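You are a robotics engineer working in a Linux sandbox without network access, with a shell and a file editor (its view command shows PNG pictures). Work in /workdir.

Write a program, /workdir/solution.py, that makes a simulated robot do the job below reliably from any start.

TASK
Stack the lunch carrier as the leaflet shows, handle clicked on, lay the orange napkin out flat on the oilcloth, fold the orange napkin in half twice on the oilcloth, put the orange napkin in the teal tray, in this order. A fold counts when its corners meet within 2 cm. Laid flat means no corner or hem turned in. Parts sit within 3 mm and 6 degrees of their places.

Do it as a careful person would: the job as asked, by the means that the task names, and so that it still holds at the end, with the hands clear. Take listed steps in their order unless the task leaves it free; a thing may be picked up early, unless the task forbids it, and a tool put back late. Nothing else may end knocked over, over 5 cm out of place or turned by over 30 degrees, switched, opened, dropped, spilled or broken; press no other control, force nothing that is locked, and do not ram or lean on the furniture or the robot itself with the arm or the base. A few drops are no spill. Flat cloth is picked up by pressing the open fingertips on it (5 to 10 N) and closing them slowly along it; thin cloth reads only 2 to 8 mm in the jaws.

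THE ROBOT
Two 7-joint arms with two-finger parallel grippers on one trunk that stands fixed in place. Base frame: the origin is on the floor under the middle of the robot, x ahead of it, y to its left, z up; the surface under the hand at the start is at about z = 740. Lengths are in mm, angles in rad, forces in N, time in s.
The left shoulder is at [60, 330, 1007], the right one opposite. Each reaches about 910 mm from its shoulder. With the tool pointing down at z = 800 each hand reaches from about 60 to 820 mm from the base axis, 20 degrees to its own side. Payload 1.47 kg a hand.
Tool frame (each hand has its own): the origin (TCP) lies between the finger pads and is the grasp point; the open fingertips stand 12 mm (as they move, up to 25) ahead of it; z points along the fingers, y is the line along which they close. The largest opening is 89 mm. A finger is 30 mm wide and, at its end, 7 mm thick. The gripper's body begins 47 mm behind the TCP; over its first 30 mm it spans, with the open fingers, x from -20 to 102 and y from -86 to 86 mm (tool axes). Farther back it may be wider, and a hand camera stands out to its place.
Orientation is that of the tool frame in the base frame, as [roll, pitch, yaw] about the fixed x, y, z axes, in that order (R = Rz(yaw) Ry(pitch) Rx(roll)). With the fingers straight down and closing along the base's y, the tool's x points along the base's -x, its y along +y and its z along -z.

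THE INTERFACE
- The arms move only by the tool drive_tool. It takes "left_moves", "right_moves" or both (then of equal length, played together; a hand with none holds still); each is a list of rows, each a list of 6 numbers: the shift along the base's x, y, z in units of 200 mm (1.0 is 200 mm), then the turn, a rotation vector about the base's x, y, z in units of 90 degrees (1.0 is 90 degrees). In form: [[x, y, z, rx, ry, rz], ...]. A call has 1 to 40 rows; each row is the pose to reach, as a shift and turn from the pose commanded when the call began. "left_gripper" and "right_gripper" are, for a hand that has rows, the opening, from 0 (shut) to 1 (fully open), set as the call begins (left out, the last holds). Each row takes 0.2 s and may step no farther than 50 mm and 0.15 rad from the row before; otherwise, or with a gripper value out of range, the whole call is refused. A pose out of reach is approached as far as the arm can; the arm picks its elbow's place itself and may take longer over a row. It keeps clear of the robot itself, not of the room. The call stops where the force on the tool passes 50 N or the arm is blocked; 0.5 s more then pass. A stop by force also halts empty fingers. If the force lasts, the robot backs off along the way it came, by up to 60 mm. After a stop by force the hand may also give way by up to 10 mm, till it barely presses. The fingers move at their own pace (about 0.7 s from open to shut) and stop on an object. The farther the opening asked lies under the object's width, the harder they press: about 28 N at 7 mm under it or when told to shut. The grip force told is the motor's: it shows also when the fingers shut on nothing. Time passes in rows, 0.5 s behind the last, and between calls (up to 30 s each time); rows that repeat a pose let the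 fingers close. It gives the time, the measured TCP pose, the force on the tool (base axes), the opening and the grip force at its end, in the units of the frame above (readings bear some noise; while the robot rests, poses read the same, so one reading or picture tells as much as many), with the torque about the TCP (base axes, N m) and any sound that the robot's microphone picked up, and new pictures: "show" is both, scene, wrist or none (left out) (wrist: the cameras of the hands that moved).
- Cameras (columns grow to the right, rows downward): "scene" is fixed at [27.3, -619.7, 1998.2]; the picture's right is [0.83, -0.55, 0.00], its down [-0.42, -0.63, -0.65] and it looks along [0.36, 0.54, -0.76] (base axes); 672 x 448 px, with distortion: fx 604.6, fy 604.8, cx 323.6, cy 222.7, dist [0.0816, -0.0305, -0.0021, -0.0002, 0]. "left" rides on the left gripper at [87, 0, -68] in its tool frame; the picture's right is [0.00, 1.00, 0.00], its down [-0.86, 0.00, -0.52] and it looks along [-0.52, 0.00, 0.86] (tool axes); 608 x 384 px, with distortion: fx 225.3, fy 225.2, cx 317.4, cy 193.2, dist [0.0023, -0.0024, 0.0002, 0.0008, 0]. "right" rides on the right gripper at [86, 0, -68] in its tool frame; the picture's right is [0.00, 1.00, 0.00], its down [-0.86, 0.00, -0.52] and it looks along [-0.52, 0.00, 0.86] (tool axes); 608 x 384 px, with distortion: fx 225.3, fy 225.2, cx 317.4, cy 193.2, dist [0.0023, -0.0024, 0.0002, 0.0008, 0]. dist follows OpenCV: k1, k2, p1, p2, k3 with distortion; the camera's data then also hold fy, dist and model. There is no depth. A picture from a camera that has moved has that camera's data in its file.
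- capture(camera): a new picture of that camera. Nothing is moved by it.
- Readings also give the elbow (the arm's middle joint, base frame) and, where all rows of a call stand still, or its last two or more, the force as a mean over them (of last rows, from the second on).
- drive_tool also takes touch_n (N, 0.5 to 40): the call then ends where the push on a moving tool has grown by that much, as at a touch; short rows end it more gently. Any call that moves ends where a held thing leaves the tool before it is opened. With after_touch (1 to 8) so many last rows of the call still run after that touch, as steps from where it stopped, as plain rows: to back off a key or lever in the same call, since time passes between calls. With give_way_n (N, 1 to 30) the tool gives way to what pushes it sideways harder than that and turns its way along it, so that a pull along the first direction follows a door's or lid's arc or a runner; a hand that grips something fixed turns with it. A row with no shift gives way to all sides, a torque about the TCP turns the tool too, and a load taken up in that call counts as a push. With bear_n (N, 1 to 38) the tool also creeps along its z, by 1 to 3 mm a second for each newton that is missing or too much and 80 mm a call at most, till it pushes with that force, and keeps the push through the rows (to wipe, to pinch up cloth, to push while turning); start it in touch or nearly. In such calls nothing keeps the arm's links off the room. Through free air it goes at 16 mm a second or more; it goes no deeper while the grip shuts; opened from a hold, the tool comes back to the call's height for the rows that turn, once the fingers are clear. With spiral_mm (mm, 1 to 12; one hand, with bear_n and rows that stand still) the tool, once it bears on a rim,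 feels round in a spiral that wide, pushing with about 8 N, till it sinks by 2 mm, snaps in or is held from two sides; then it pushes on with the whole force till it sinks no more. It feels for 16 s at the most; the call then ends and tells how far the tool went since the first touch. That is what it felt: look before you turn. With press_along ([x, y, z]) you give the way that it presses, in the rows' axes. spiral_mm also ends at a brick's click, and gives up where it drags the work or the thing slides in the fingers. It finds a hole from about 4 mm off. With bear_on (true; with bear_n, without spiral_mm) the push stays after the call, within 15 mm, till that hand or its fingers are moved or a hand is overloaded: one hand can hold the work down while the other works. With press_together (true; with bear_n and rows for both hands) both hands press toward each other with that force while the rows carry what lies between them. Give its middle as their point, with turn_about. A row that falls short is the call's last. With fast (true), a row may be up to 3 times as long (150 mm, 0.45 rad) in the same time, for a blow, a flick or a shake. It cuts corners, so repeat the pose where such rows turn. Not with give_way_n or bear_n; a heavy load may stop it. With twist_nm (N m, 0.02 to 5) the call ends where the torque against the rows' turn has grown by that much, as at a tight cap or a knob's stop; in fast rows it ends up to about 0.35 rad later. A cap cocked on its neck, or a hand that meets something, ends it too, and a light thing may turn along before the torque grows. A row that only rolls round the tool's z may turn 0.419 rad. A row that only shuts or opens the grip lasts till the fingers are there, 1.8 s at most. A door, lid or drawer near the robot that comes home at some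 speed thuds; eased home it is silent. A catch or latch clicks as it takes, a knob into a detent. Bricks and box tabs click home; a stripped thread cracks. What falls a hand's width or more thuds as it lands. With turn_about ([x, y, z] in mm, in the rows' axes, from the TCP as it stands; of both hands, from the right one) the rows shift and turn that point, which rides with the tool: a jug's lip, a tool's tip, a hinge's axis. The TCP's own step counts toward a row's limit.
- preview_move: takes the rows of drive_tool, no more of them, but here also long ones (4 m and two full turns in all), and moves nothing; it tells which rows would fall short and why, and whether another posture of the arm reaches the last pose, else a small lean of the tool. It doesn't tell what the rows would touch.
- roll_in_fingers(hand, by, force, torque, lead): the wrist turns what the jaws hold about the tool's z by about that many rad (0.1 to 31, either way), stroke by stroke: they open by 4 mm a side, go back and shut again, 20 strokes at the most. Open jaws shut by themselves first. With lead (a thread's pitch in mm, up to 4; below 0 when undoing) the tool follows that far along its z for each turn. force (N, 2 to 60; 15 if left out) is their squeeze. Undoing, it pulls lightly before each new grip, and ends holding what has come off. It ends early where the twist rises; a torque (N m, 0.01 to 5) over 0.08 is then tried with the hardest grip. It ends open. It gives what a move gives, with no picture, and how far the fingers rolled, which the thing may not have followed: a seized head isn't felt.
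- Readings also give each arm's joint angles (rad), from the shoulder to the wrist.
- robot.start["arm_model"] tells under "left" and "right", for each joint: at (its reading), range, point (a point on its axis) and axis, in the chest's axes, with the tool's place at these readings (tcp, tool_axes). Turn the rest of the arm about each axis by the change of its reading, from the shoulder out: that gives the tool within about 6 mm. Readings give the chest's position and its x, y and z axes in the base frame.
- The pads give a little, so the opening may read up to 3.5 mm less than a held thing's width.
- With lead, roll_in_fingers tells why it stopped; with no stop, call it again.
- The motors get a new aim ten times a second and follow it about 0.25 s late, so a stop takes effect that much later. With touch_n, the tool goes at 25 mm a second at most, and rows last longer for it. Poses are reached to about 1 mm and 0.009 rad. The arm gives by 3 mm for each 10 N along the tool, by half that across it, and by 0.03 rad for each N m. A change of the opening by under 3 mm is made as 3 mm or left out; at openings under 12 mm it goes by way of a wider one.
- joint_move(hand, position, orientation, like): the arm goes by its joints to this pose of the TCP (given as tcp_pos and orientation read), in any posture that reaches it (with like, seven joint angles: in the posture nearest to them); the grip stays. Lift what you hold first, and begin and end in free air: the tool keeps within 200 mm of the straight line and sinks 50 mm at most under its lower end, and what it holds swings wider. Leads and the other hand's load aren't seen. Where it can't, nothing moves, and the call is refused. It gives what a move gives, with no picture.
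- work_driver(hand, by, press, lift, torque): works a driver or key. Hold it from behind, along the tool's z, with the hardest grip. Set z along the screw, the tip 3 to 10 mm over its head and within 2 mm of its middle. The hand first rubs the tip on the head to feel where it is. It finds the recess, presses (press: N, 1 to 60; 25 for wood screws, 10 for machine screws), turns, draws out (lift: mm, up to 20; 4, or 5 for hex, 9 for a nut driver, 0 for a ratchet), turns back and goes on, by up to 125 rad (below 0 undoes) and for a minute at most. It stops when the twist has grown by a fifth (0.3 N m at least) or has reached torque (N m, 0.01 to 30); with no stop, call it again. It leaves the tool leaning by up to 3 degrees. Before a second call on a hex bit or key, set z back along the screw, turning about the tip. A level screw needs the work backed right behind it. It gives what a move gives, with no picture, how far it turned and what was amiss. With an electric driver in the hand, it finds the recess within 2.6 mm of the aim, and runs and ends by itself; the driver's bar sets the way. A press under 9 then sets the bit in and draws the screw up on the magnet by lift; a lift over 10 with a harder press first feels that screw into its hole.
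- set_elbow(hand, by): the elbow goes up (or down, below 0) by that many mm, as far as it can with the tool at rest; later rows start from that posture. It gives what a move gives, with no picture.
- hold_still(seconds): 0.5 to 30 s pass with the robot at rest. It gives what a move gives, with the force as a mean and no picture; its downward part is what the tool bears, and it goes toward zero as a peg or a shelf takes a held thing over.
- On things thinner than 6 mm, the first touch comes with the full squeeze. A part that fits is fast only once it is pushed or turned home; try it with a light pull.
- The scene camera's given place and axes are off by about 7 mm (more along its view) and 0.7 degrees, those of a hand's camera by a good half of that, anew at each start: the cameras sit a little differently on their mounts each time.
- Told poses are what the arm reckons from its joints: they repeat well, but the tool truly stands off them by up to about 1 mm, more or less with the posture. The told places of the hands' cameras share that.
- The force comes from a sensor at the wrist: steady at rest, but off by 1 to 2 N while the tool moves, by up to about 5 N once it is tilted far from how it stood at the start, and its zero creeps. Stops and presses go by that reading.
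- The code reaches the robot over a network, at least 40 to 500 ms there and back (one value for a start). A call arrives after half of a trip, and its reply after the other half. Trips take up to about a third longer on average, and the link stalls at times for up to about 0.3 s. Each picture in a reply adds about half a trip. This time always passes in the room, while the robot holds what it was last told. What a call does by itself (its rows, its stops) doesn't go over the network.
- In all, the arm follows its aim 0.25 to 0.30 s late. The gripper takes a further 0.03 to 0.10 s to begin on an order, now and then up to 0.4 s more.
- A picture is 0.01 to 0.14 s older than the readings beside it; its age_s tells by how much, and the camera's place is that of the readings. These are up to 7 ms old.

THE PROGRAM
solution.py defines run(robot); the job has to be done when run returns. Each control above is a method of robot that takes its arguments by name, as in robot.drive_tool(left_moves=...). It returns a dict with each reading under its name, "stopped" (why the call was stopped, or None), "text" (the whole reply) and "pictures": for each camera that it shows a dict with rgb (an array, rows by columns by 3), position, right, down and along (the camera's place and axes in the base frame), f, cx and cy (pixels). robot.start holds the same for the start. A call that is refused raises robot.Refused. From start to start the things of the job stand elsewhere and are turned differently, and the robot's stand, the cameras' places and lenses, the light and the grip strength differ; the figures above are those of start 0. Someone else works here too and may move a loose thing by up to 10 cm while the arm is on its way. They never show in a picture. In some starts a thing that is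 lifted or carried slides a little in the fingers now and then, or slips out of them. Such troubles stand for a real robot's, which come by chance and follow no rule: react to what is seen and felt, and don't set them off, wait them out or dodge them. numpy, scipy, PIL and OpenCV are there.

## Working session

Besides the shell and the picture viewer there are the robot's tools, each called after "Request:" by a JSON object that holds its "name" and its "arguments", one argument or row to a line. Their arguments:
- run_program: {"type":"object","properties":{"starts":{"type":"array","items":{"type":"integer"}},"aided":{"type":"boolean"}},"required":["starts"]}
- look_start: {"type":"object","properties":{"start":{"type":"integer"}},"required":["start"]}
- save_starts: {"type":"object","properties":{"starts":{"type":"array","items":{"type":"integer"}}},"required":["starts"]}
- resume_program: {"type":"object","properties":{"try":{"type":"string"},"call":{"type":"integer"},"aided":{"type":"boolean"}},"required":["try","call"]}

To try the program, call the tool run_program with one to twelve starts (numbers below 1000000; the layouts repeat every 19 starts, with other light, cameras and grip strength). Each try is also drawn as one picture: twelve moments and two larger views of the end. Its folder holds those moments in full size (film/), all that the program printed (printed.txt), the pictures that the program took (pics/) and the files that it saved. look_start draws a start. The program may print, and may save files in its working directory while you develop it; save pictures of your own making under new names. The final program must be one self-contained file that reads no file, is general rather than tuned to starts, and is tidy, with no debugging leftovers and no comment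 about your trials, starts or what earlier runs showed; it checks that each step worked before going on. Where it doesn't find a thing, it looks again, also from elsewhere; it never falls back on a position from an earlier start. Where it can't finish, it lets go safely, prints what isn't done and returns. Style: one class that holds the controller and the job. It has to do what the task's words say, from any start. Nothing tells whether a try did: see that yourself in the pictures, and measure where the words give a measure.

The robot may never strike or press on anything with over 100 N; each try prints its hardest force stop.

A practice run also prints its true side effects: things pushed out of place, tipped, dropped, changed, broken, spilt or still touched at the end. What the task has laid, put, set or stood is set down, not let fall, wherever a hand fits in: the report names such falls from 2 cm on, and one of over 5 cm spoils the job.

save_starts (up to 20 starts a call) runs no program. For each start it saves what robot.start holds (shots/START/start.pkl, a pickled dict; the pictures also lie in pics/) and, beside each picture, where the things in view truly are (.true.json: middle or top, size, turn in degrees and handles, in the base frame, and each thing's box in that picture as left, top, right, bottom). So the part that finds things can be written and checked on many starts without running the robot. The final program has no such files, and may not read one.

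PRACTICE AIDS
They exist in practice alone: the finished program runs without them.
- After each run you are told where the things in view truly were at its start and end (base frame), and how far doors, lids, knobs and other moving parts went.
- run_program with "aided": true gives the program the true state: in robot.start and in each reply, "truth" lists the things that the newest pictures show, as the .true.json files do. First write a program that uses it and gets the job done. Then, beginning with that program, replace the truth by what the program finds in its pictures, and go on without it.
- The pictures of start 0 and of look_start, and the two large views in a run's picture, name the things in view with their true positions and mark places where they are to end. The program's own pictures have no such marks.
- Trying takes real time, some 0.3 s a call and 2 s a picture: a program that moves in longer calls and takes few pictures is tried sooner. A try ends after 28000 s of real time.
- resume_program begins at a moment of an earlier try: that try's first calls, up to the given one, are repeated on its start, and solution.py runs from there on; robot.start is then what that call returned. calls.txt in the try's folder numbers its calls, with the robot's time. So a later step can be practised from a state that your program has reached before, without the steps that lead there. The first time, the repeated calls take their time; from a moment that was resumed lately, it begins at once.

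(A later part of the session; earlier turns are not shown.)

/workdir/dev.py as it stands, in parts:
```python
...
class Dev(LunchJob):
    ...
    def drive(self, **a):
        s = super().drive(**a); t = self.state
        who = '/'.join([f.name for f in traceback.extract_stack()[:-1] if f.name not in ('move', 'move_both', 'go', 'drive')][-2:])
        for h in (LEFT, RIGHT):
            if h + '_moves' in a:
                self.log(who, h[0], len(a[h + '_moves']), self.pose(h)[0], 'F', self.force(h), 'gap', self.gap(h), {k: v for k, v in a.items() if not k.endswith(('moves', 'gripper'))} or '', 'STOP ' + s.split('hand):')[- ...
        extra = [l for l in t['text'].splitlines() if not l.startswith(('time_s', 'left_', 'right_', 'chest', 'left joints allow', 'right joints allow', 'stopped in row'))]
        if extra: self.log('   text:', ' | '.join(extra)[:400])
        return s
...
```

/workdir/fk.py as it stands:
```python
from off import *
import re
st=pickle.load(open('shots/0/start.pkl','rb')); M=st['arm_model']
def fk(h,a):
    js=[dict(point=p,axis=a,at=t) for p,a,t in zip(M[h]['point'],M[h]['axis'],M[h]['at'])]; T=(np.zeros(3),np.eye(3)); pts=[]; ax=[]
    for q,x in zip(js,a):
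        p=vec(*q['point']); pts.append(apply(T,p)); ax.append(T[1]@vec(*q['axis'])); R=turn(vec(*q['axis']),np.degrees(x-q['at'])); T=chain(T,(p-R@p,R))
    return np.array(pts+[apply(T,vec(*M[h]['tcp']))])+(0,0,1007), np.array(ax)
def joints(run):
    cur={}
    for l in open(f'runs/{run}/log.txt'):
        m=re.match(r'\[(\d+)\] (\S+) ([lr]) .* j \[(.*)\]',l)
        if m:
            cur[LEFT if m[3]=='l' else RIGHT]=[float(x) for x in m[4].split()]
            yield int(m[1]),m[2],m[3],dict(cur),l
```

```bash
cd /workdir; sed -i "s/'j', np.array(t\[h + '_joint angles'\]))/'j', '[' + ' '.join('%.3f' % a for a in t[h + '_joint angles']) + ']', 'q', np.array(Rotation.from_matrix(self.pose(h)[1]).as_rotvec()).round(3).tolist())/" dev.py; sed -i 's/-e s\/.j.\\\[\[^\]\]\*\\\]\$\/\//-e s\/.j.\\[.*$\/\//' lg; cat lg | tail -1; sed -i 's/j \\\[(\.\*)\\\]/j \\[([^]]*)\\]/' fk.py; grep -n "re.match" fk.py; grep -H -B2 "leant\|brushed\|touched" runs/04[4-8]_*/log.txt | cut -c1-260 | head -40; cat src/50_carrier.py | sed -n 1,140p
```

```text
grep -v "text: \(left\|right\) joints allow a turn about the tool's z of: \[[-0-9., ]*\]\( | right joints.*\]\)\?$" runs/$1/log.txt | awk -v a=${2:-0} -v b=${3:-99999} '{t=substr($1,2)+0} t>=a&&t<=b' | sed -e 's/  */ /g' -e 's/\[ /[/g' $( [ -z "$J" ] && echo '-e s/.j.\[.*$//' ) | cut -c1-${W:-200}
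12:        m=re.match(r'\[(\d+)\] (\S+) ([lr]) .* j \[([^]]*)\]',l)
runs/048_start39/log.txt-[880] carry/follow_steps l 6 [549.1 373.9 774. ] F [-0.4  0.   1.1] gap 3.7  STOP  the arm was blocked (forearm on something outside); the com j [-0.5  0.5  0.3  2.1  0.4  0.8  1. ]
runs/048_start39/log.txt-[880] carry/follow_steps r 6 [549.5 285.9 799.1] F [ 0.9  2.  -0.4] gap 3.2  STOP  the arm was blocked (forearm on something outside); the com j [ 0.5  1.3  0.9  0.8 -0.7  0.9 -0.6]
runs/048_start39/log.txt:[880]    text: the right forearm leant on something, up to 52 N | hardest press of base, trunk or arm so far: 52 N | stops so far: 1
--
runs/048_start41/log.txt-[546] carry/follow_steps l 6 [549.9 378.2 773.4] F [0.3 0.1 1.3] gap 3.6   j [-0.3  0.4  0.1  2.1  0.5  0.8  1. ]
runs/048_start41/log.txt-[546] carry/follow_steps r 6 [549.7 272.7 773.9] F [-1.2  0.3  2.2] gap 2.8   j [ 0.4  1.4  1.   0.9 -0.8  0.9 -0.5]
runs/048_start41/log.txt:[546]    text: the right forearm leant on something, up to 7 N
runs/048_start41/log.txt-[548] release/follow_steps l 2 [549.8 378.2 773.5] F [0.4 0.1 0.3] gap 35.6   j [-0.3  0.4  0.1  2.1  0.5  0.8  1. ]
runs/048_start41/log.txt-[548] release/follow_steps r 2 [549.4 272.3 772.6] F [-0.4  0.1 -0.4] gap 36.1   j [ 0.4  1.4  1.   0.9 -0.8  0.9 -0.5]
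runs/048_start41/log.txt:[548]    text: the right forearm leant on something, up to 6 N
--
runs/048_start43/log.txt-[1119] carry/follow_steps l 6 [541.  368.2 775. ] F [ 0.1 -0.4  0.8] gap 3.9  STOP  the arm was blocked (forearm on something outside); the com j [-0.5  0.4  0.3  2.1  0.4  0.8  1. ]
runs/048_start43/log.txt-[1119] carry/follow_steps r 6 [542.  281.8 800.4] F [ 0.5 -0.5 -2. ] gap 2.8  STOP  the arm was blocked (forearm on something outside); the com j [ 0.4  1.3  0.9  1.  -0.7  0.8 -0.5]
runs/048_start43/log.txt:[1119]    text: the right forearm leant on something, up to 53 N | hardest press of base, trunk or arm so far: 53 N | stops so far: 1
runs/048_start43/log.txt-[1120] release/follow_steps l 2 [540.7 368.2 775.2] F [ 0.1 -0.2 -0.4] gap 43.9   j [-0.5  0.4  0.3  2.1  0.4  0.8  1. ]
runs/048_start43/log.txt-[1120] release/follow_steps r 2 [541.6 281.3 800.6] F [-0.4  0.1 -0.4] gap 43.7   j [ 0.4  1.3  0.9  1.  -0.7  0.8 -0.5]
runs/048_start43/log.txt:[1120]    text: the right forearm leant on something, up to 6 N | hardest press of base, trunk or arm so far: 53 N | stops so far: 1
runs/048_start43/log.txt-[1123] release/follow_steps l 10 [ 540.2  368.1 1004.7] F [ 0.1 -0.1 -0.4] gap 43.9   j [-0.5  0.1  0.3  1.9  0.4  1.3  1.2]
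runs/048_start43/log.txt-[1123] release/follow_steps r 10 [ 529.3  264.9 1030.6] F [-0.4 -0.2 -0.5] gap 43.7   j [ 0.5  1.   1.   0.7 -0.5  1.2 -0.6]
runs/048_start43/log.txt:[1123]    text: the right forearm leant on something, up to 6 N | hardest press of base, trunk or arm so far: 53 N | stops so far: 1
--
runs/048_start44/log.txt-[651] carry/follow_steps l 26 [530.3 336.2 797.9] F [ 1.2 -0.4 -0.2] gap 2.1   j [-0.7  0.4  0.6  2.2  0.3  0.7  1.1]
runs/048_start44/log.txt-[651] carry/follow_steps r 26 [530.8 236.2 798.8] F [-0.3  0.9 -0.7] gap 2.4   j [ 0.2  1.3  1.1  1.2 -0.9  0.8 -0.4]
runs/048_start44/log.txt:[651]    text: the right forearm leant on something, up to 5 N
runs/048_start44/log.txt-[653] carry/follow_steps l 7 [541.8 335.6 776. ] F [ 1.3 -0.2  1. ] gap 2.1  STOP  the arm was blocked (forearm on something outside); the com j [-0.7  0.5  0.6  2.1  0.3  0.7  1.2]
runs/048_start44/log.txt-[653] carry/follow_steps r 7 [543.8 248.2 804.9] F [ 0.3  0.9 -1.1] gap 2.4  STOP  the arm was blocked (forearm on something outside); the com j [ 0.2  1.3  1.1  1.2 -0.9  0.8 -0.4]
runs/048_start44/log.txt:[653]    text: the right forearm leant on something, up to 59 N | hardest press of base, trunk or arm so far: 59 N | stops so far: 1
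runs/048_start44/log.txt-[655] release/follow_steps l 2 [541.3 336.5 775.6] F [ 1.  -0.1 -0.1] gap 44.1   j [-0.7  0.5  0.6  2.1  0.3  0.7  1.1]
runs/048_start44/log.txt-[655] release/follow_steps r 2 [543.9 248.7 805.2] F [-0.2  0.7 -0.5] gap 43.5   j [ 0.2  1.3  1.1  1.2 -0.9  0.8 -0.4]
runs/048_start44/log.txt:[655]    text: the right forearm leant on something, up to 7 N | hardest press of base, trunk or arm so far: 59 N | stops so far: 1
runs/048_start44/log.txt-[658] release/follow_steps l 10 [ 540.8  336.5 1005.1] F [ 1.3 -0.2 -0.4] gap 44.1   j [-0.8  0.1  0.6  1.9  0.4  1.3  1.2]
runs/048_start44/log.txt-[658] release/follow_steps r 10 [ 543.9  247.  1031.4] F [-0.2  0.5 -0.8] gap 43.5   j [ 0.4  1.1  1.2  0.8 -0.7  1.3 -0.5]
runs/048_start44/log.txt:[658]    text: the right forearm leant on something, up to 6 N | hardest press of base, trunk or arm so far: 59 N | stops so far: 1
--
runs/048_start44/log.txt-[756] rub/press l 2 [589.7 361.3 769.1] F [ 1.1 -0.3  0. ] gap 13.5 {'bear_n': 3, 'press_along': [0, 0, -1]}  j [-0.2  0.5  0.2  2.  -0.1  0.7  1.6]
runs/048_start44/log.txt-[756] rub/press r 2 [589.8 158.4 768.6] F [-0.5  0.5  0.6] gap 14.7 {'bear_n': 3, 'press_along': [0, 0, -1]}  j [ 0.3  1.2  0.8  1.  -0.7  1.  -0.6]
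runs/048_start44/log.txt:[756]    text: the right wrist leant on something, up to 7 N | hardest press of base, trunk or arm so far: 59 N | stops so far: 1
runs/048_start44/log.txt-[757] rub/press l 2 [596.9 360.7 767.2] F [ 0.7 -0.4  0.9] gap 27.6 {'bear_n': 3, 'press_along': [0, 0, -1]}  j [-0.2  0.5  0.2  2.  -0.1  0.7  1.6]
runs/048_start44/log.txt-[757] rub/press r 2 [596.3 157.3 767.5] F [-1.1  1.2  2.7] gap 27.9 {'bear_n': 3, 'press_along': [0, 0, -1]}  j [ 0.3  1.2  0.8  0.9 -0.7  1.1 -0.7]
runs/048_start44/log.txt:[757]    text: the right wrist leant on something, up to 7 N | hardest press of base, trunk or arm so far: 59 N | stops so far: 1
    # ---------------------------------------------------------------- picking and placing

    def posts(self, without=None):
        """What stands on the table, as rows of x, y, radius and top of upright cylinders."""
        rows = []
        for name, pose in self.parts.items():
            if name == CARRIER:
                top = POT_HEIGHT + TIER * (self.tiers() - 1)
                own = [(0, 0, POT_RADIUS, top + 8 * (LID in self.stack)), (0, SOCKET_OFFSET, 10, SOCKET_HEIGHT)]
                own += [(x, 0, *size) for x in (ROD_OFFSET, -ROD_OFFSET) for size in ((3, ROD_HEIGHT), (15, top - 8))]
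                own += [(x, 0, 12, HANDLE_FOOT + 30) for x in range(-68, 69, 17)] * (HANDLE in self.stack)
                own += [(0, SOCKET_OFFSET, 24, 160)] * (SPOON in self.stack)
            elif name in (RED, YELLOW):
                own = [(x, 0, 14, 46) for x in (ROD_OFFSET, -ROD_OFFSET)]
                own += [(0, 0, POT_RADIUS, POT_HEIGHT)] * (name != without)
            else:
                continue
            rows += [(*apply(pose, (x, y, 0))[:2], radius, TABLE + top) for x, y, radius, top in own]
        return np.array(rows)

    @staticmethod
    def room(points, posts):
        """Least distance between points and the posts."""
        points = points[:, None]
        return np.maximum(norm(points[..., :2] - posts[:, :2]) - posts[:, 2], points[..., 2] - posts[:, 3]).min()

    def clearance(self, pose, gap, posts):
        """Least distance between the gripper at a pose and the posts."""
        return self.room(apply(pose, self.hand_model(gap)[1]), posts)

    def ease(self, hand, pose):
        """How comfortably an arm takes a pose; below zero it can't."""
        return min(self.spare_reach(hand, pose) / 2, (self.spare_twist(hand, pose) - 10) / 2)

    def clear_for(self, hand):
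        """Park the other hand if it is over the work."""
        other = OTHER[hand]
        if self.pose(other)[0][1] * np.sign(SHOULDER[other][1]) < 450:
            self.park(other)

    def take(self, name, choose, gap, widths):
        """Pick a part up with the grasp that choose offers; returns the hand that holds it."""
        self.search(name)
        for _ in range(5):
            hand, planned = choose(None)
            self.clear_for(hand)
            above = self.within_reach(hand, shifted(planned, 110 * UP))
            self.travel(hand, above, gap=gap)
            view = self.look(hand)
            if not (self.track(name, view, 0.75) or self.spot(name, view)):
                self.search(name, hand)
                continue
            for neighbour in set(self.parts) & {CARRIER, RED, YELLOW} - {name}:
                self.notice(neighbour, view)
            grasp = choose((hand, planned))[1]
            if norm(grasp[0] - planned[0]) < 12 and angle_between(grasp[1], planned[1]) < 10:
                break
        else:
            raise RuntimeError(f"the {name} doesn't stay put")
        self.go(hand, self.within_reach(hand, shifted(grasp, 70 * UP)), shifted(grasp, 30 * UP), step=25, rest=1)
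        if self.move(hand, grasp, touch_n=6, rest=1) and self.error(hand, grasp) > 4:
            raise RuntimeError(f"the fingers met something over the {name}")
        self.set_gap(hand, 0, 2)
        if not widths[0] < self.gap(hand) < widths[1]:
            self.set_gap(hand, gap, 2)
            raise RuntimeError(f"the fingers didn't close on the {name}")
        found = self.parts.pop(name)
        self.held[hand] = SimpleNamespace(name=name, pose=chain(inverse(self.pose(hand)), found), origin=found, gap=gap)
        self.go(hand, shifted(self.pose(hand), 15 * UP), step=8)
        return hand

    def best_grasp(self, name, candidates, gap, planned):
        """Of (grasp, pose at the carrier, merit), the one with most room and reach; a planned one is kept to."""
        posts, options = self.posts(name), []
        for grasp, over, merit in candidates:
            room = self.clearance(grasp, gap, posts) - 2
            for hand in planned[:1] if planned else OTHER:
                ease = max(self.ease(hand, pose) for pose in over)
                margin = min(room, self.ease(hand, grasp), ease, 10)
                bonus = merit + (hand == RIGHT) + min(ease, 40) / 20
                if planned:
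                    bonus -= angle_between(grasp[1], planned[1][1]) / 2
                options.append((margin + bonus, margin, hand, grasp))
        _, margin, hand, grasp = max(options, key=lambda option: option[0])
        if margin < -1 and not planned:
            raise RuntimeError(f"no hand can get at the {name}")
        return hand, grasp

    def gauge(self, hand, views, freedom=IN_PINCH):
        """Measure how the hand's load sits in the fingers."""
        held = self.held[hand]
        outline, best = SHAPES[held.name], (0, None)
        for spans in ((4, 3, 2), (8, 5, 3, 2), (20, 14, 9, 5, 3, 2)):
            pose = self.fit_shape(views, chain(self.pose(hand), held.pose), outline, freedom, spans)
            support = self.support(views, pose, outline, 1.5)
            if support > best[0] + 0.05:
                best = support, pose
        if best[0] < 0.5:
            raise RuntimeError(f"the {held.name} isn't in the fingers as it should be")
        held.pose = chain(inverse(self.pose(hand)), best[1])

    def tool_for(self, hand, pose):
        """The tool pose that brings the hand's load to a pose."""
        return chain(pose, inverse(self.held[hand].pose))

    def let_go(self, hand):
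        """Open the fingers and draw them back off the load."""
        self.set_gap(hand, self.held[hand].gap, 2)
        self.held[hand] = None
        pose = self.pose(hand)
        self.go(hand, *(self.within_reach(hand, shifted(pose, -back * pose[1][:, 2])) for back in (20, 40, 60)))

    def put_back(self, hand):
        """Set the hand's load down where it came from, if it is still in the fingers."""
        held = self.held[hand]
        self.parts[held.name] = held.origin
        if self.gap(hand) > 0.5:
            self.clear_for(hand)
            self.travel(hand, self.tool_for(hand, shifted(held.origin, 60 * UP)))
            self.lower(hand, shifted(held.origin, 40 * UP), held.origin)
            self.let_go(hand)
        self.held[hand] = None

    # ---------------------------------------------------------------- stacking the carrier

    def seat(self, height, angle=0.0):
        """The pose of a part whose foot is at a height over the carrier's, turned by an angle against it."""
        return chain(self.parts[CARRIER], (height * UP, turn(UP, angle)))

    def line_up(self, hand, freedom):
        """Hold the load over the carrier and measure both; returns the angle at which it is to go on."""
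        for _ in range(3):
            overs = {angle: self.tool_for(hand, self.seat(ROD_HEIGHT + 12, angle)) for angle in (0, 180)}
            angle = max(overs, key=lambda a: min(self.ease(hand, shifted(overs[a], -20 * UP)), 25)
                        - angle_between(overs[a][1], self.pose(hand)[1]) / 90)
            self.travel(hand, self.within_reach(hand, overs[angle]))
            view = self.look(hand)
            self.gauge(hand, [view], freedom)
            if self.track(CARRIER, view, 0.5):
                return angle
```

```bash
cd /workdir; sed -n 140,330p src/50_carrier.py; sed -n '/def track(/,$p' src/40_parts.py
```

```text
                return angle
            self.search(CARRIER, OTHER[hand])
            self.clear_for(hand)
        raise RuntimeError("the carrier doesn't stay put")

    def lower(self, hand, start, end):
        """Lower the load from one pose toward another till it touches; returns how far above that it is then."""
        ready = self.tool_for(hand, start)
        if self.pose(hand)[0][2] > ready[0][2] + 20:
            self.go(hand, shifted(ready, 15 * UP), step=20)
        self.go(hand, ready, step=8, rest=2)
        self.settle(hand, ready)
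        self.move(hand, self.tool_for(hand, shifted(end, -6 * UP)), touch_n=4, step=8)
        return self.height_over(hand, end)

    def height_over(self, hand, pose):
        return chain(self.pose(hand), self.held[hand].pose)[0][2] - pose[0][2]

    def feel_in(self, hand, end, radius):
        """Push the load, which has touched short of its end pose, on lightly; on a rim, let it feel its way."""
        for search in ({}, {"spiral_mm": radius}):
            if self.height_over(hand, end) > 3:
                self.drive(**{hand + "_moves": [[0.0] * 6] * 8}, bear_n=7, press_along=[0, 0, -1], **search)

    def put_on(self, hand, start, foot, freedom=IN_PINCH):
        """Lower the load onto the carrier from one height of its foot to another, and let go there."""
        for _ in range(4):
            angle = self.line_up(hand, freedom)
            end = self.seat(foot, angle)
            if self.lower(hand, self.seat(start, angle), end) < 15:
                self.feel_in(hand, end, 3)
            if abs(self.height_over(hand, end)) <= 3:
                return self.let_go(hand)
        raise RuntimeError(f"the {self.held[hand].name} doesn't go down onto the carrier")

    def pot_grasp(self, name, planned):
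        """A pinch on the pot's wall, best at right angles to its ears."""
        candidates = []
        for angle in np.arange(0, 360, 7.5):
            for side in (90, -90):
                local = 52.5 * toward(angle) + (POT_HEIGHT + 5) * UP, facing(angle + side)
                overs = [chain(self.seat(ROD_HEIGHT - 25, flip), local) for flip in (0, 180)]
                candidates.append((chain(self.parts[name], local), overs, 3 * abs(toward(angle)[1])))
        return self.best_grasp(name, candidates, POT_GAP, planned)

    def put_pot(self, name):
        hand = self.take(name, lambda planned: self.pot_grasp(name, planned), POT_GAP, (0.5, 10))
        self.put_on(hand, ROD_HEIGHT - 38, TIER * self.tiers())

    def lid_grasp(self, planned):
        grasps = [(self.parts[LID][0] + 38.5 * UP, facing(yaw)) for yaw in range(0, 360, 10)]
        overs = [chain(self.seat(ROD_HEIGHT + 48), (0 * UP, facing(yaw))) for yaw in (0, 180)]
        candidates = [(grasp, overs, -angle_between(grasp[1], facing(160)) / 60) for grasp in grasps]
        return self.best_grasp(LID, candidates, 44, planned)

    def put_lid(self):
        hand = self.take(LID, self.lid_grasp, 44, (14, 26))
        held = self.held[hand]
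        held.pose = held.pose[0], held.pose[1] @ turn(UP, heading(held.pose[1][0]))
        self.put_on(hand, 3 * TIER + 16, 3 * TIER, (2, 2, 2, 3, 3, 0.01))

    def handle_grasp(self, planned):
        """A standing handle is taken across its middle; a lying one beside it, to clear the lid's knob later."""
        pose, candidates = self.parts[HANDLE], []
        standing = pose[1][2, 2] > 0.7
        for offset in [0] if standing else (-34, 34):
            for flip in (0, 180):
                place = at_height(apply(pose, (offset, 0, 22)), TABLE + (34 if standing else 27))
                grasp = place, facing(heading(pose[1][:, 0]) + flip)
                overs = [chain(self.seat(ROD_HEIGHT, angle), chain(inverse(pose), grasp)) for angle in (0, 180)]
                candidates.append((grasp, overs, -2 * np.sign(offset * grasp[1][:, 0] @ pose[1][:, 0])))
        return self.best_grasp(HANDLE, candidates, 34, planned)

    def put_handle(self):
        hand = self.take(HANDLE, self.handle_grasp, 30, (10, 22))
        self.put_on(hand, ROD_HEIGHT + 6, HANDLE_FOOT + 2, (3, 1, 2, 0.5, 4, 0.5))

    def click_handle(self):
        """Press on the handle with the shut fingers till its catch is heard."""
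        self.search(CARRIER)
        for offset in (0, 45, -45):
            options = [(hand, chain(self.seat(HANDLE_FOOT + 30 + self.tip_length(0), angle), (offset * X, DOWN)))
                       for hand in OTHER for angle in (0, 180)]
            hand, top = max(options, key=lambda option: min(self.ease(*option), 20) + (option[0] == RIGHT)
                            - angle_between(option[1][1], self.pose(option[0])[1]) / 360)
            self.clear_for(hand)
            self.travel(hand, shifted(top, 15 * UP), gap=0)
            if not self.move(hand, shifted(top, -4 * UP), touch_n=5, step=5):
                raise RuntimeError("the handle isn't where it was seen")
            self.set_gap(hand, 0, 12, bear_n=36, press_along=[0, 0, -1])
            self.clicked = "snap" in self.sound or "click" in self.sound
            self.go(hand, shifted(top, 30 * UP), step=15)
            if self.clicked:
                return
        raise RuntimeError("the handle doesn't click")

    def spoon_grasp(self, planned):
        """A pinch on the grip with the camera toward the bowl, leaning a little toward the carrier's free side."""
        pose = self.parts[SPOON]
        along = pose[1][:, 2]
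        lean = 6 * np.sign(np.cross(UP, self.parts[CARRIER][0] - pose[0]) @ along)
        rotation = turn(along, lean) @ facing(heading(along) + 180)
        return RIGHT, (apply(pose, 40 * UP) - 21.5 * rotation[:, 2], rotation)

    def hand_over_spoon(self):
        """The right hand stands the spoon upright in the air, and the left one takes it by the bowl."""
        self.travel(RIGHT, shifted(SPOON_WATCH, (0, 90, 30)))
        self.gauge(RIGHT, [self.look(RIGHT)], (3, 3, 3, 4, 4, 0.01))
        spoon = chain(self.pose(RIGHT), self.held[RIGHT].pose)
        spoon = spoon[0], axes(spoon[1][:, 2], X)
        local = max(((145 * UP, facing(yaw)) for yaw in (180, 0)), key=lambda local: min(
            self.spare_twist(LEFT, chain(pose, local)) for pose in (spoon, self.spoon_seat(0))))
        grasp = chain(spoon, local)
        self.travel(LEFT, shifted(grasp, 50 * UP), grasp[0][2] + 50, gap=40)
        self.go(LEFT, grasp, touch_n=4, rest=1)
        self.set_gap(LEFT, 0, 2)
        if self.gap(LEFT) < 0.5:
            raise RuntimeError("the left hand missed the spoon")
        rest = apply(self.oilcloth, (-110, -150, 6)), turn(X, -65) @ turn(UP, 90)
        self.held[LEFT] = SimpleNamespace(name=SPOON, pose=inverse(local), origin=rest, gap=18)
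        self.set_gap(RIGHT, 50, 2)
        self.held[RIGHT] = None
        self.go(RIGHT, SPOON_WATCH, rest=2)

    def gauge_spoon(self):
        """Let both cameras measure how the spoon hangs from the left hand."""
        upright = SPOON_WATCH[0] + (0, 112, -10), np.eye(3)
        self.travel(LEFT, self.tool_for(LEFT, upright), 1110)
        if self.error(RIGHT, SPOON_WATCH) > 5:
            self.travel(RIGHT, SPOON_WATCH)
        self.gauge(LEFT, [self.look(LEFT), self.look(RIGHT)], (25, 25, 5, 12, 12, 0.01))
        self.park(RIGHT)

    def spoon_is_in(self):
        """Whether the left camera sees the green grip go into the socket's mouth."""
        points = apply(self.parts[CARRIER], [(0, SOCKET_OFFSET, SOCKET_HEIGHT + z) for z in (4, 10, -30, -37)])
        red, _, _ = self.tints(self.colours(self.look(LEFT), points)[0])
        return list(red < -0.3) == [True, True, False, False]

    def spoon_seat(self, rise):
        return chain(self.parts[CARRIER], (vec(0, SOCKET_OFFSET, SPOON_FOOT + rise), np.eye(3)))

    def put_spoon(self):
        self.take(SPOON, self.spoon_grasp, 20, (6, 14))
        self.hand_over_spoon()
        for _ in range(4):
            self.gauge_spoon()
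            over = self.tool_for(LEFT, self.spoon_seat(SOCKET_HEIGHT + 15))
            along = self.parts[CARRIER][1][:, 0]
            beside = shifted(over, 130 * along * np.sign(along @ (SHOULDER[LEFT] - over[0])))
            self.travel(LEFT, shifted(beside, 160 * UP), over[0][2] + 160)
            if not self.track(CARRIER, self.look(LEFT), 0.45):
                self.search(CARRIER)
                self.park(RIGHT)
                continue
            self.go(LEFT, beside, over, step=30, rest=2)
            self.track(CARRIER, self.look(LEFT), 0.45)
            if self.lower(LEFT, self.spoon_seat(SOCKET_HEIGHT + 3), self.spoon_seat(0)) > 10:
                self.feel_in(LEFT, self.spoon_seat(0), 5)
            if self.height_over(LEFT, self.spoon_seat(0)) < 15 and self.spoon_is_in():
                return self.let_go(LEFT)
            self.go(LEFT, (at_height(self.pose(LEFT)[0], over[0][2]), over[1]), beside, step=30)
        raise RuntimeError("the spoon doesn't go into its socket")

    def sits(self, name):
        """Look whether a part is in its place on the carrier, and note it if so."""
        self.stack.append(name)
        places = self.around(CARRIER) + SEARCH_VIEWS * (name not in self.parts)
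        if self.attempt(lambda: self.glance(CARRIER, RIGHT, places)):
            self.parts.pop(name, None)
        else:
            self.stack.pop()
        return name in self.stack

    def stack_carrier(self):
        for name in (CARRIER, YELLOW):
            self.search(name)
        for name, put in ((RED, lambda: self.put_pot(RED)), (YELLOW, lambda: self.put_pot(YELLOW)),
                          (LID, self.put_lid), (HANDLE, self.put_handle)):
            self.achieve(f"the {name} isn't on the carrier", put, lambda: self.sits(name))
        self.achieve("the handle isn't clicked on", self.click_handle, lambda: self.clicked)
        self.achieve("the spoon isn't in its socket", self.put_spoon,
                     lambda: SPOON not in self.parts and self.spoon_is_in())
        self.stack.append(SPOON)

    def track(self, name, view, least=0.58):
        """Refine a part's pose from a picture; returns whether it is still about where it was."""
        view, outline = self.past_load(view), self.shape_of(name)
        pose = self.fit_shape([view], self.parts[name], outline, np.minimum(self.lying(self.parts[name]), 2))
        there = self.support([view], pose, outline) > least
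        if there:
            self.parts[name] = pose
        return there

    def notice(self, name, view):
        """Note a part's new place if a picture happens to show that it has been moved."""
        known = self.parts[name]
        if self.spot(name, view) and norm(self.parts[name][0] - known[0]) < 5:
            self.parts[name] = known

    def glance(self, name, hand, places):
        """Look for a part at each (x, y, yaw of the camera) till it is found; returns whether it was."""
        self.clear_for(hand)
        return any(self.spot(name, self.look_at(hand, vec(x, y, TABLE), 1040, facing(yaw, 20), gap=0))
                   for x, y, yaw in places)

    def around(self, name):
        """Places to look at so that a part shows beside the fingers, from several sides."""
        return [(*(self.parts[name][0] + 60 * toward(yaw))[:2], yaw) for yaw in (180, 120, 240)]

    def search(self, name, hand=RIGHT):
        """Look for a part where it was last seen, then all over the table."""
        if not self.glance(name, hand, (self.around(name) if name in self.parts else []) + SEARCH_VIEWS):
            raise RuntimeError(f"the {name} wasn't found")
```

```bash
cd /workdir; W=150 ./lg 048_start45 104 215 | grep -v "LOOK"
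```

```text
[104] put_on/lower r 14 [512.2 -79.8 847.1] F [0.7 0.3 -2.3] gap 5.2 {'touch_n': 4} STOP the force on the tool changed by as much as was asked; the
[105] let_go/set_gap r 2 [512.2 -79.8 847.2] F [0.4 0. -0.1] gap 24.1
[107] put_on/let_go r 3 [510.9 -79.5 907.3] F [0.4 0.2 0.1] gap 24.1
[112] look_at/travel r 20 [524.4 -80.4 1039.1] F [0.1 0. 0. ] gap 0.0
[112] spot carrier True [565. -80.6 740.1] 89.7 [-0. -0. 1.]
[115] look_at/travel r 6 [660.8 -80.7 1039.7] F [0.1 -0.2 0. ] gap 0.0
[115] spot yellow pot True [702. -80.5 740.1] 89.7 [0. -0. 1.]
[120] take/travel r 14 [664.5 -43.5 909. ] F [0.3 0.1 -0.1] gap 24.1
[120] track yellow pot True [701.9 -80.6 740.1] 89.9 support 0.98 seen 154/160
[120] spot carrier False
[123] put_pot/take r 5 [664.2 -43.9 829. ] F [0.3 0.1 -0.1] gap 24.1
[126] put_pot/take r 2 [664.5 -43.5 799.2] F [0.2 -0.1 -0.1] gap 24.1 {'touch_n': 6}
[127] take/set_gap r 2 [664.6 -43.4 799.3] F [0.5 0.3 -0.3] gap 5.2
[129] put_pot/take r 2 [663.8 -43.7 813.8] F [0.3 -0.1 -3.1] gap 5.2
[132] line_up/travel r 11 [527.2 -43.8 1001.7] F [0.5 0.1 -3. ] gap 5.2
[132] gauge yellow pot [-3.8 0.1 -8.4] [1.2 4.8 0.6] support 0.71
[132] track carrier True [565.1 -80.6 740.1] 89.7 support 0.88 seen 58/196
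[134] put_on/lower r 2 [526.4 -44.9 978. ] F [0.1 0.1 -2.8] gap 5.2
[136] put_on/lower r 4 [526.7 -44.7 963.4] F [1.2 0.5 -2.3] gap 5.2
[140] put_on/lower r 8 [527. -44.5 913.4] F [0.8 -0.1 -1.9] gap 5.2 {'touch_n': 4} STOP the force on the tool changed by as much as was asked; the
[142] put_on/feel_in r 8 [526.9 -44.5 913.2] F [0.1 0.1 4.5] gap 5.2 {'bear_n': 7, 'press_along': [0, 0, -1]}
[159] put_on/feel_in r 8 [527.6 -43.3 912.4] F [-3.3 -3.4 5. ] gap 5.2 {'bear_n': 7, 'press_along': [0, 0, -1], 'spiral_mm': 3}
[159] text: the right tool went since the first touch: [0.6, 1.0, -0.8]
[162] line_up/travel r 6 [527.5 -43.3 1010. ] F [0.2 0.1 -3.2] gap 5.5
[162] gauge yellow pot [-1.8 0.7 0.9] [1.3 2.1 0.6] support 0.62
[162] track carrier True [565.4 -80.7 740.1] 88.7 support 0.64 seen 39/196
[164] put_on/lower r 2 [528. -45.2 978.3] F [1.1 0. -2.7] gap 5.5
[165] put_on/lower r 4 [527.5 -44.5 962.7] F [1.1 -0.2 -3.3] gap 5.5
[169] put_on/lower r 8 [527.4 -44.9 914.5] F [0.5 0.3 -3.2] gap 5.2 {'touch_n': 4} STOP the force on the tool changed by as much as was asked; the
[171] put_on/feel_in r 8 [527.9 -43.8 913.5] F [-2.3 0.5 4.7] gap 5.2 {'bear_n': 7, 'press_along': [0, 0, -1]}
[189] put_on/feel_in r 8 [526.4 -48.4 908.1] F [1.6 4.5 3.3] gap 5.2 {'bear_n': 7, 'press_along': [0, 0, -1], 'spiral_mm': 3}
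[189] text: the right tool went since the first touch: [-1.2, -4.5, -5.5]
[191] line_up/travel r 6 [526.4 -47.4 1008.4] F [0.3 0.1 -3. ] gap 5.2
[191] gauge yellow pot [-2.3 4.7 1.2] [3.1 3.1 -1.5] support 0.63
[191] track carrier True [563.8 -83.2 740.1] 88.3 support 0.56 seen 40/196
[193] put_on/lower r 2 [526. -49.2 977.1] F [0.2 0.4 -3.1] gap 5.2
[195] put_on/lower r 4 [525.8 -48.9 962.6] F [0.3 1. 0.3] gap 5.2
[196] lower/settle r 2 [525.8 -48.9 962.5] F [0.3 0.9 0.4] gap 5.2
[198] lower/settle r 2 [525.8 -49. 962.5] F [0.4 0.8 0.2] gap 5.2
[199] lower/settle r 2 [525.8 -49. 962.5] F [0.4 0.5 0. ] gap 5.2
[201] put_on/lower r 9 [525.7 -49.3 958.8] F [0.6 0.5 -0.4] gap 5.2 {'touch_n': 4} STOP the force on the tool changed by as much as was asked; the
[203] line_up/travel r 5 [526. -49. 1011.3] F [0.3 0. -3.3] gap 5.2
[203] gauge yellow pot [3.8 0.5 -6.8] [1.3 -4.5 0.3] support 0.93
[203] track carrier False [563.8 -83.2 740.1] 88.3 support 0.06 seen 3/196
[206] park/travel r 12 [464. -298.1 1019.2] F [0.4 0. 0.1] gap 0.0 STOP the held thing left the tool; the commanded pose is now the
[206] TROUBLE the right arm was stopped: stopped in row 6 (right hand): the held thing left the tool; the commanded pose is now the measured one
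[209] look_at/travel r 7 [523.8 -82.4 1040.3] F [0.3 0. 0. ] gap 0.0
[209] spot carrier False
[214] look_at/travel r 13 [543.6 -48.3 1040. ] F [0. -0.1 0.2] gap 0.0
[214] spot carrier False
```

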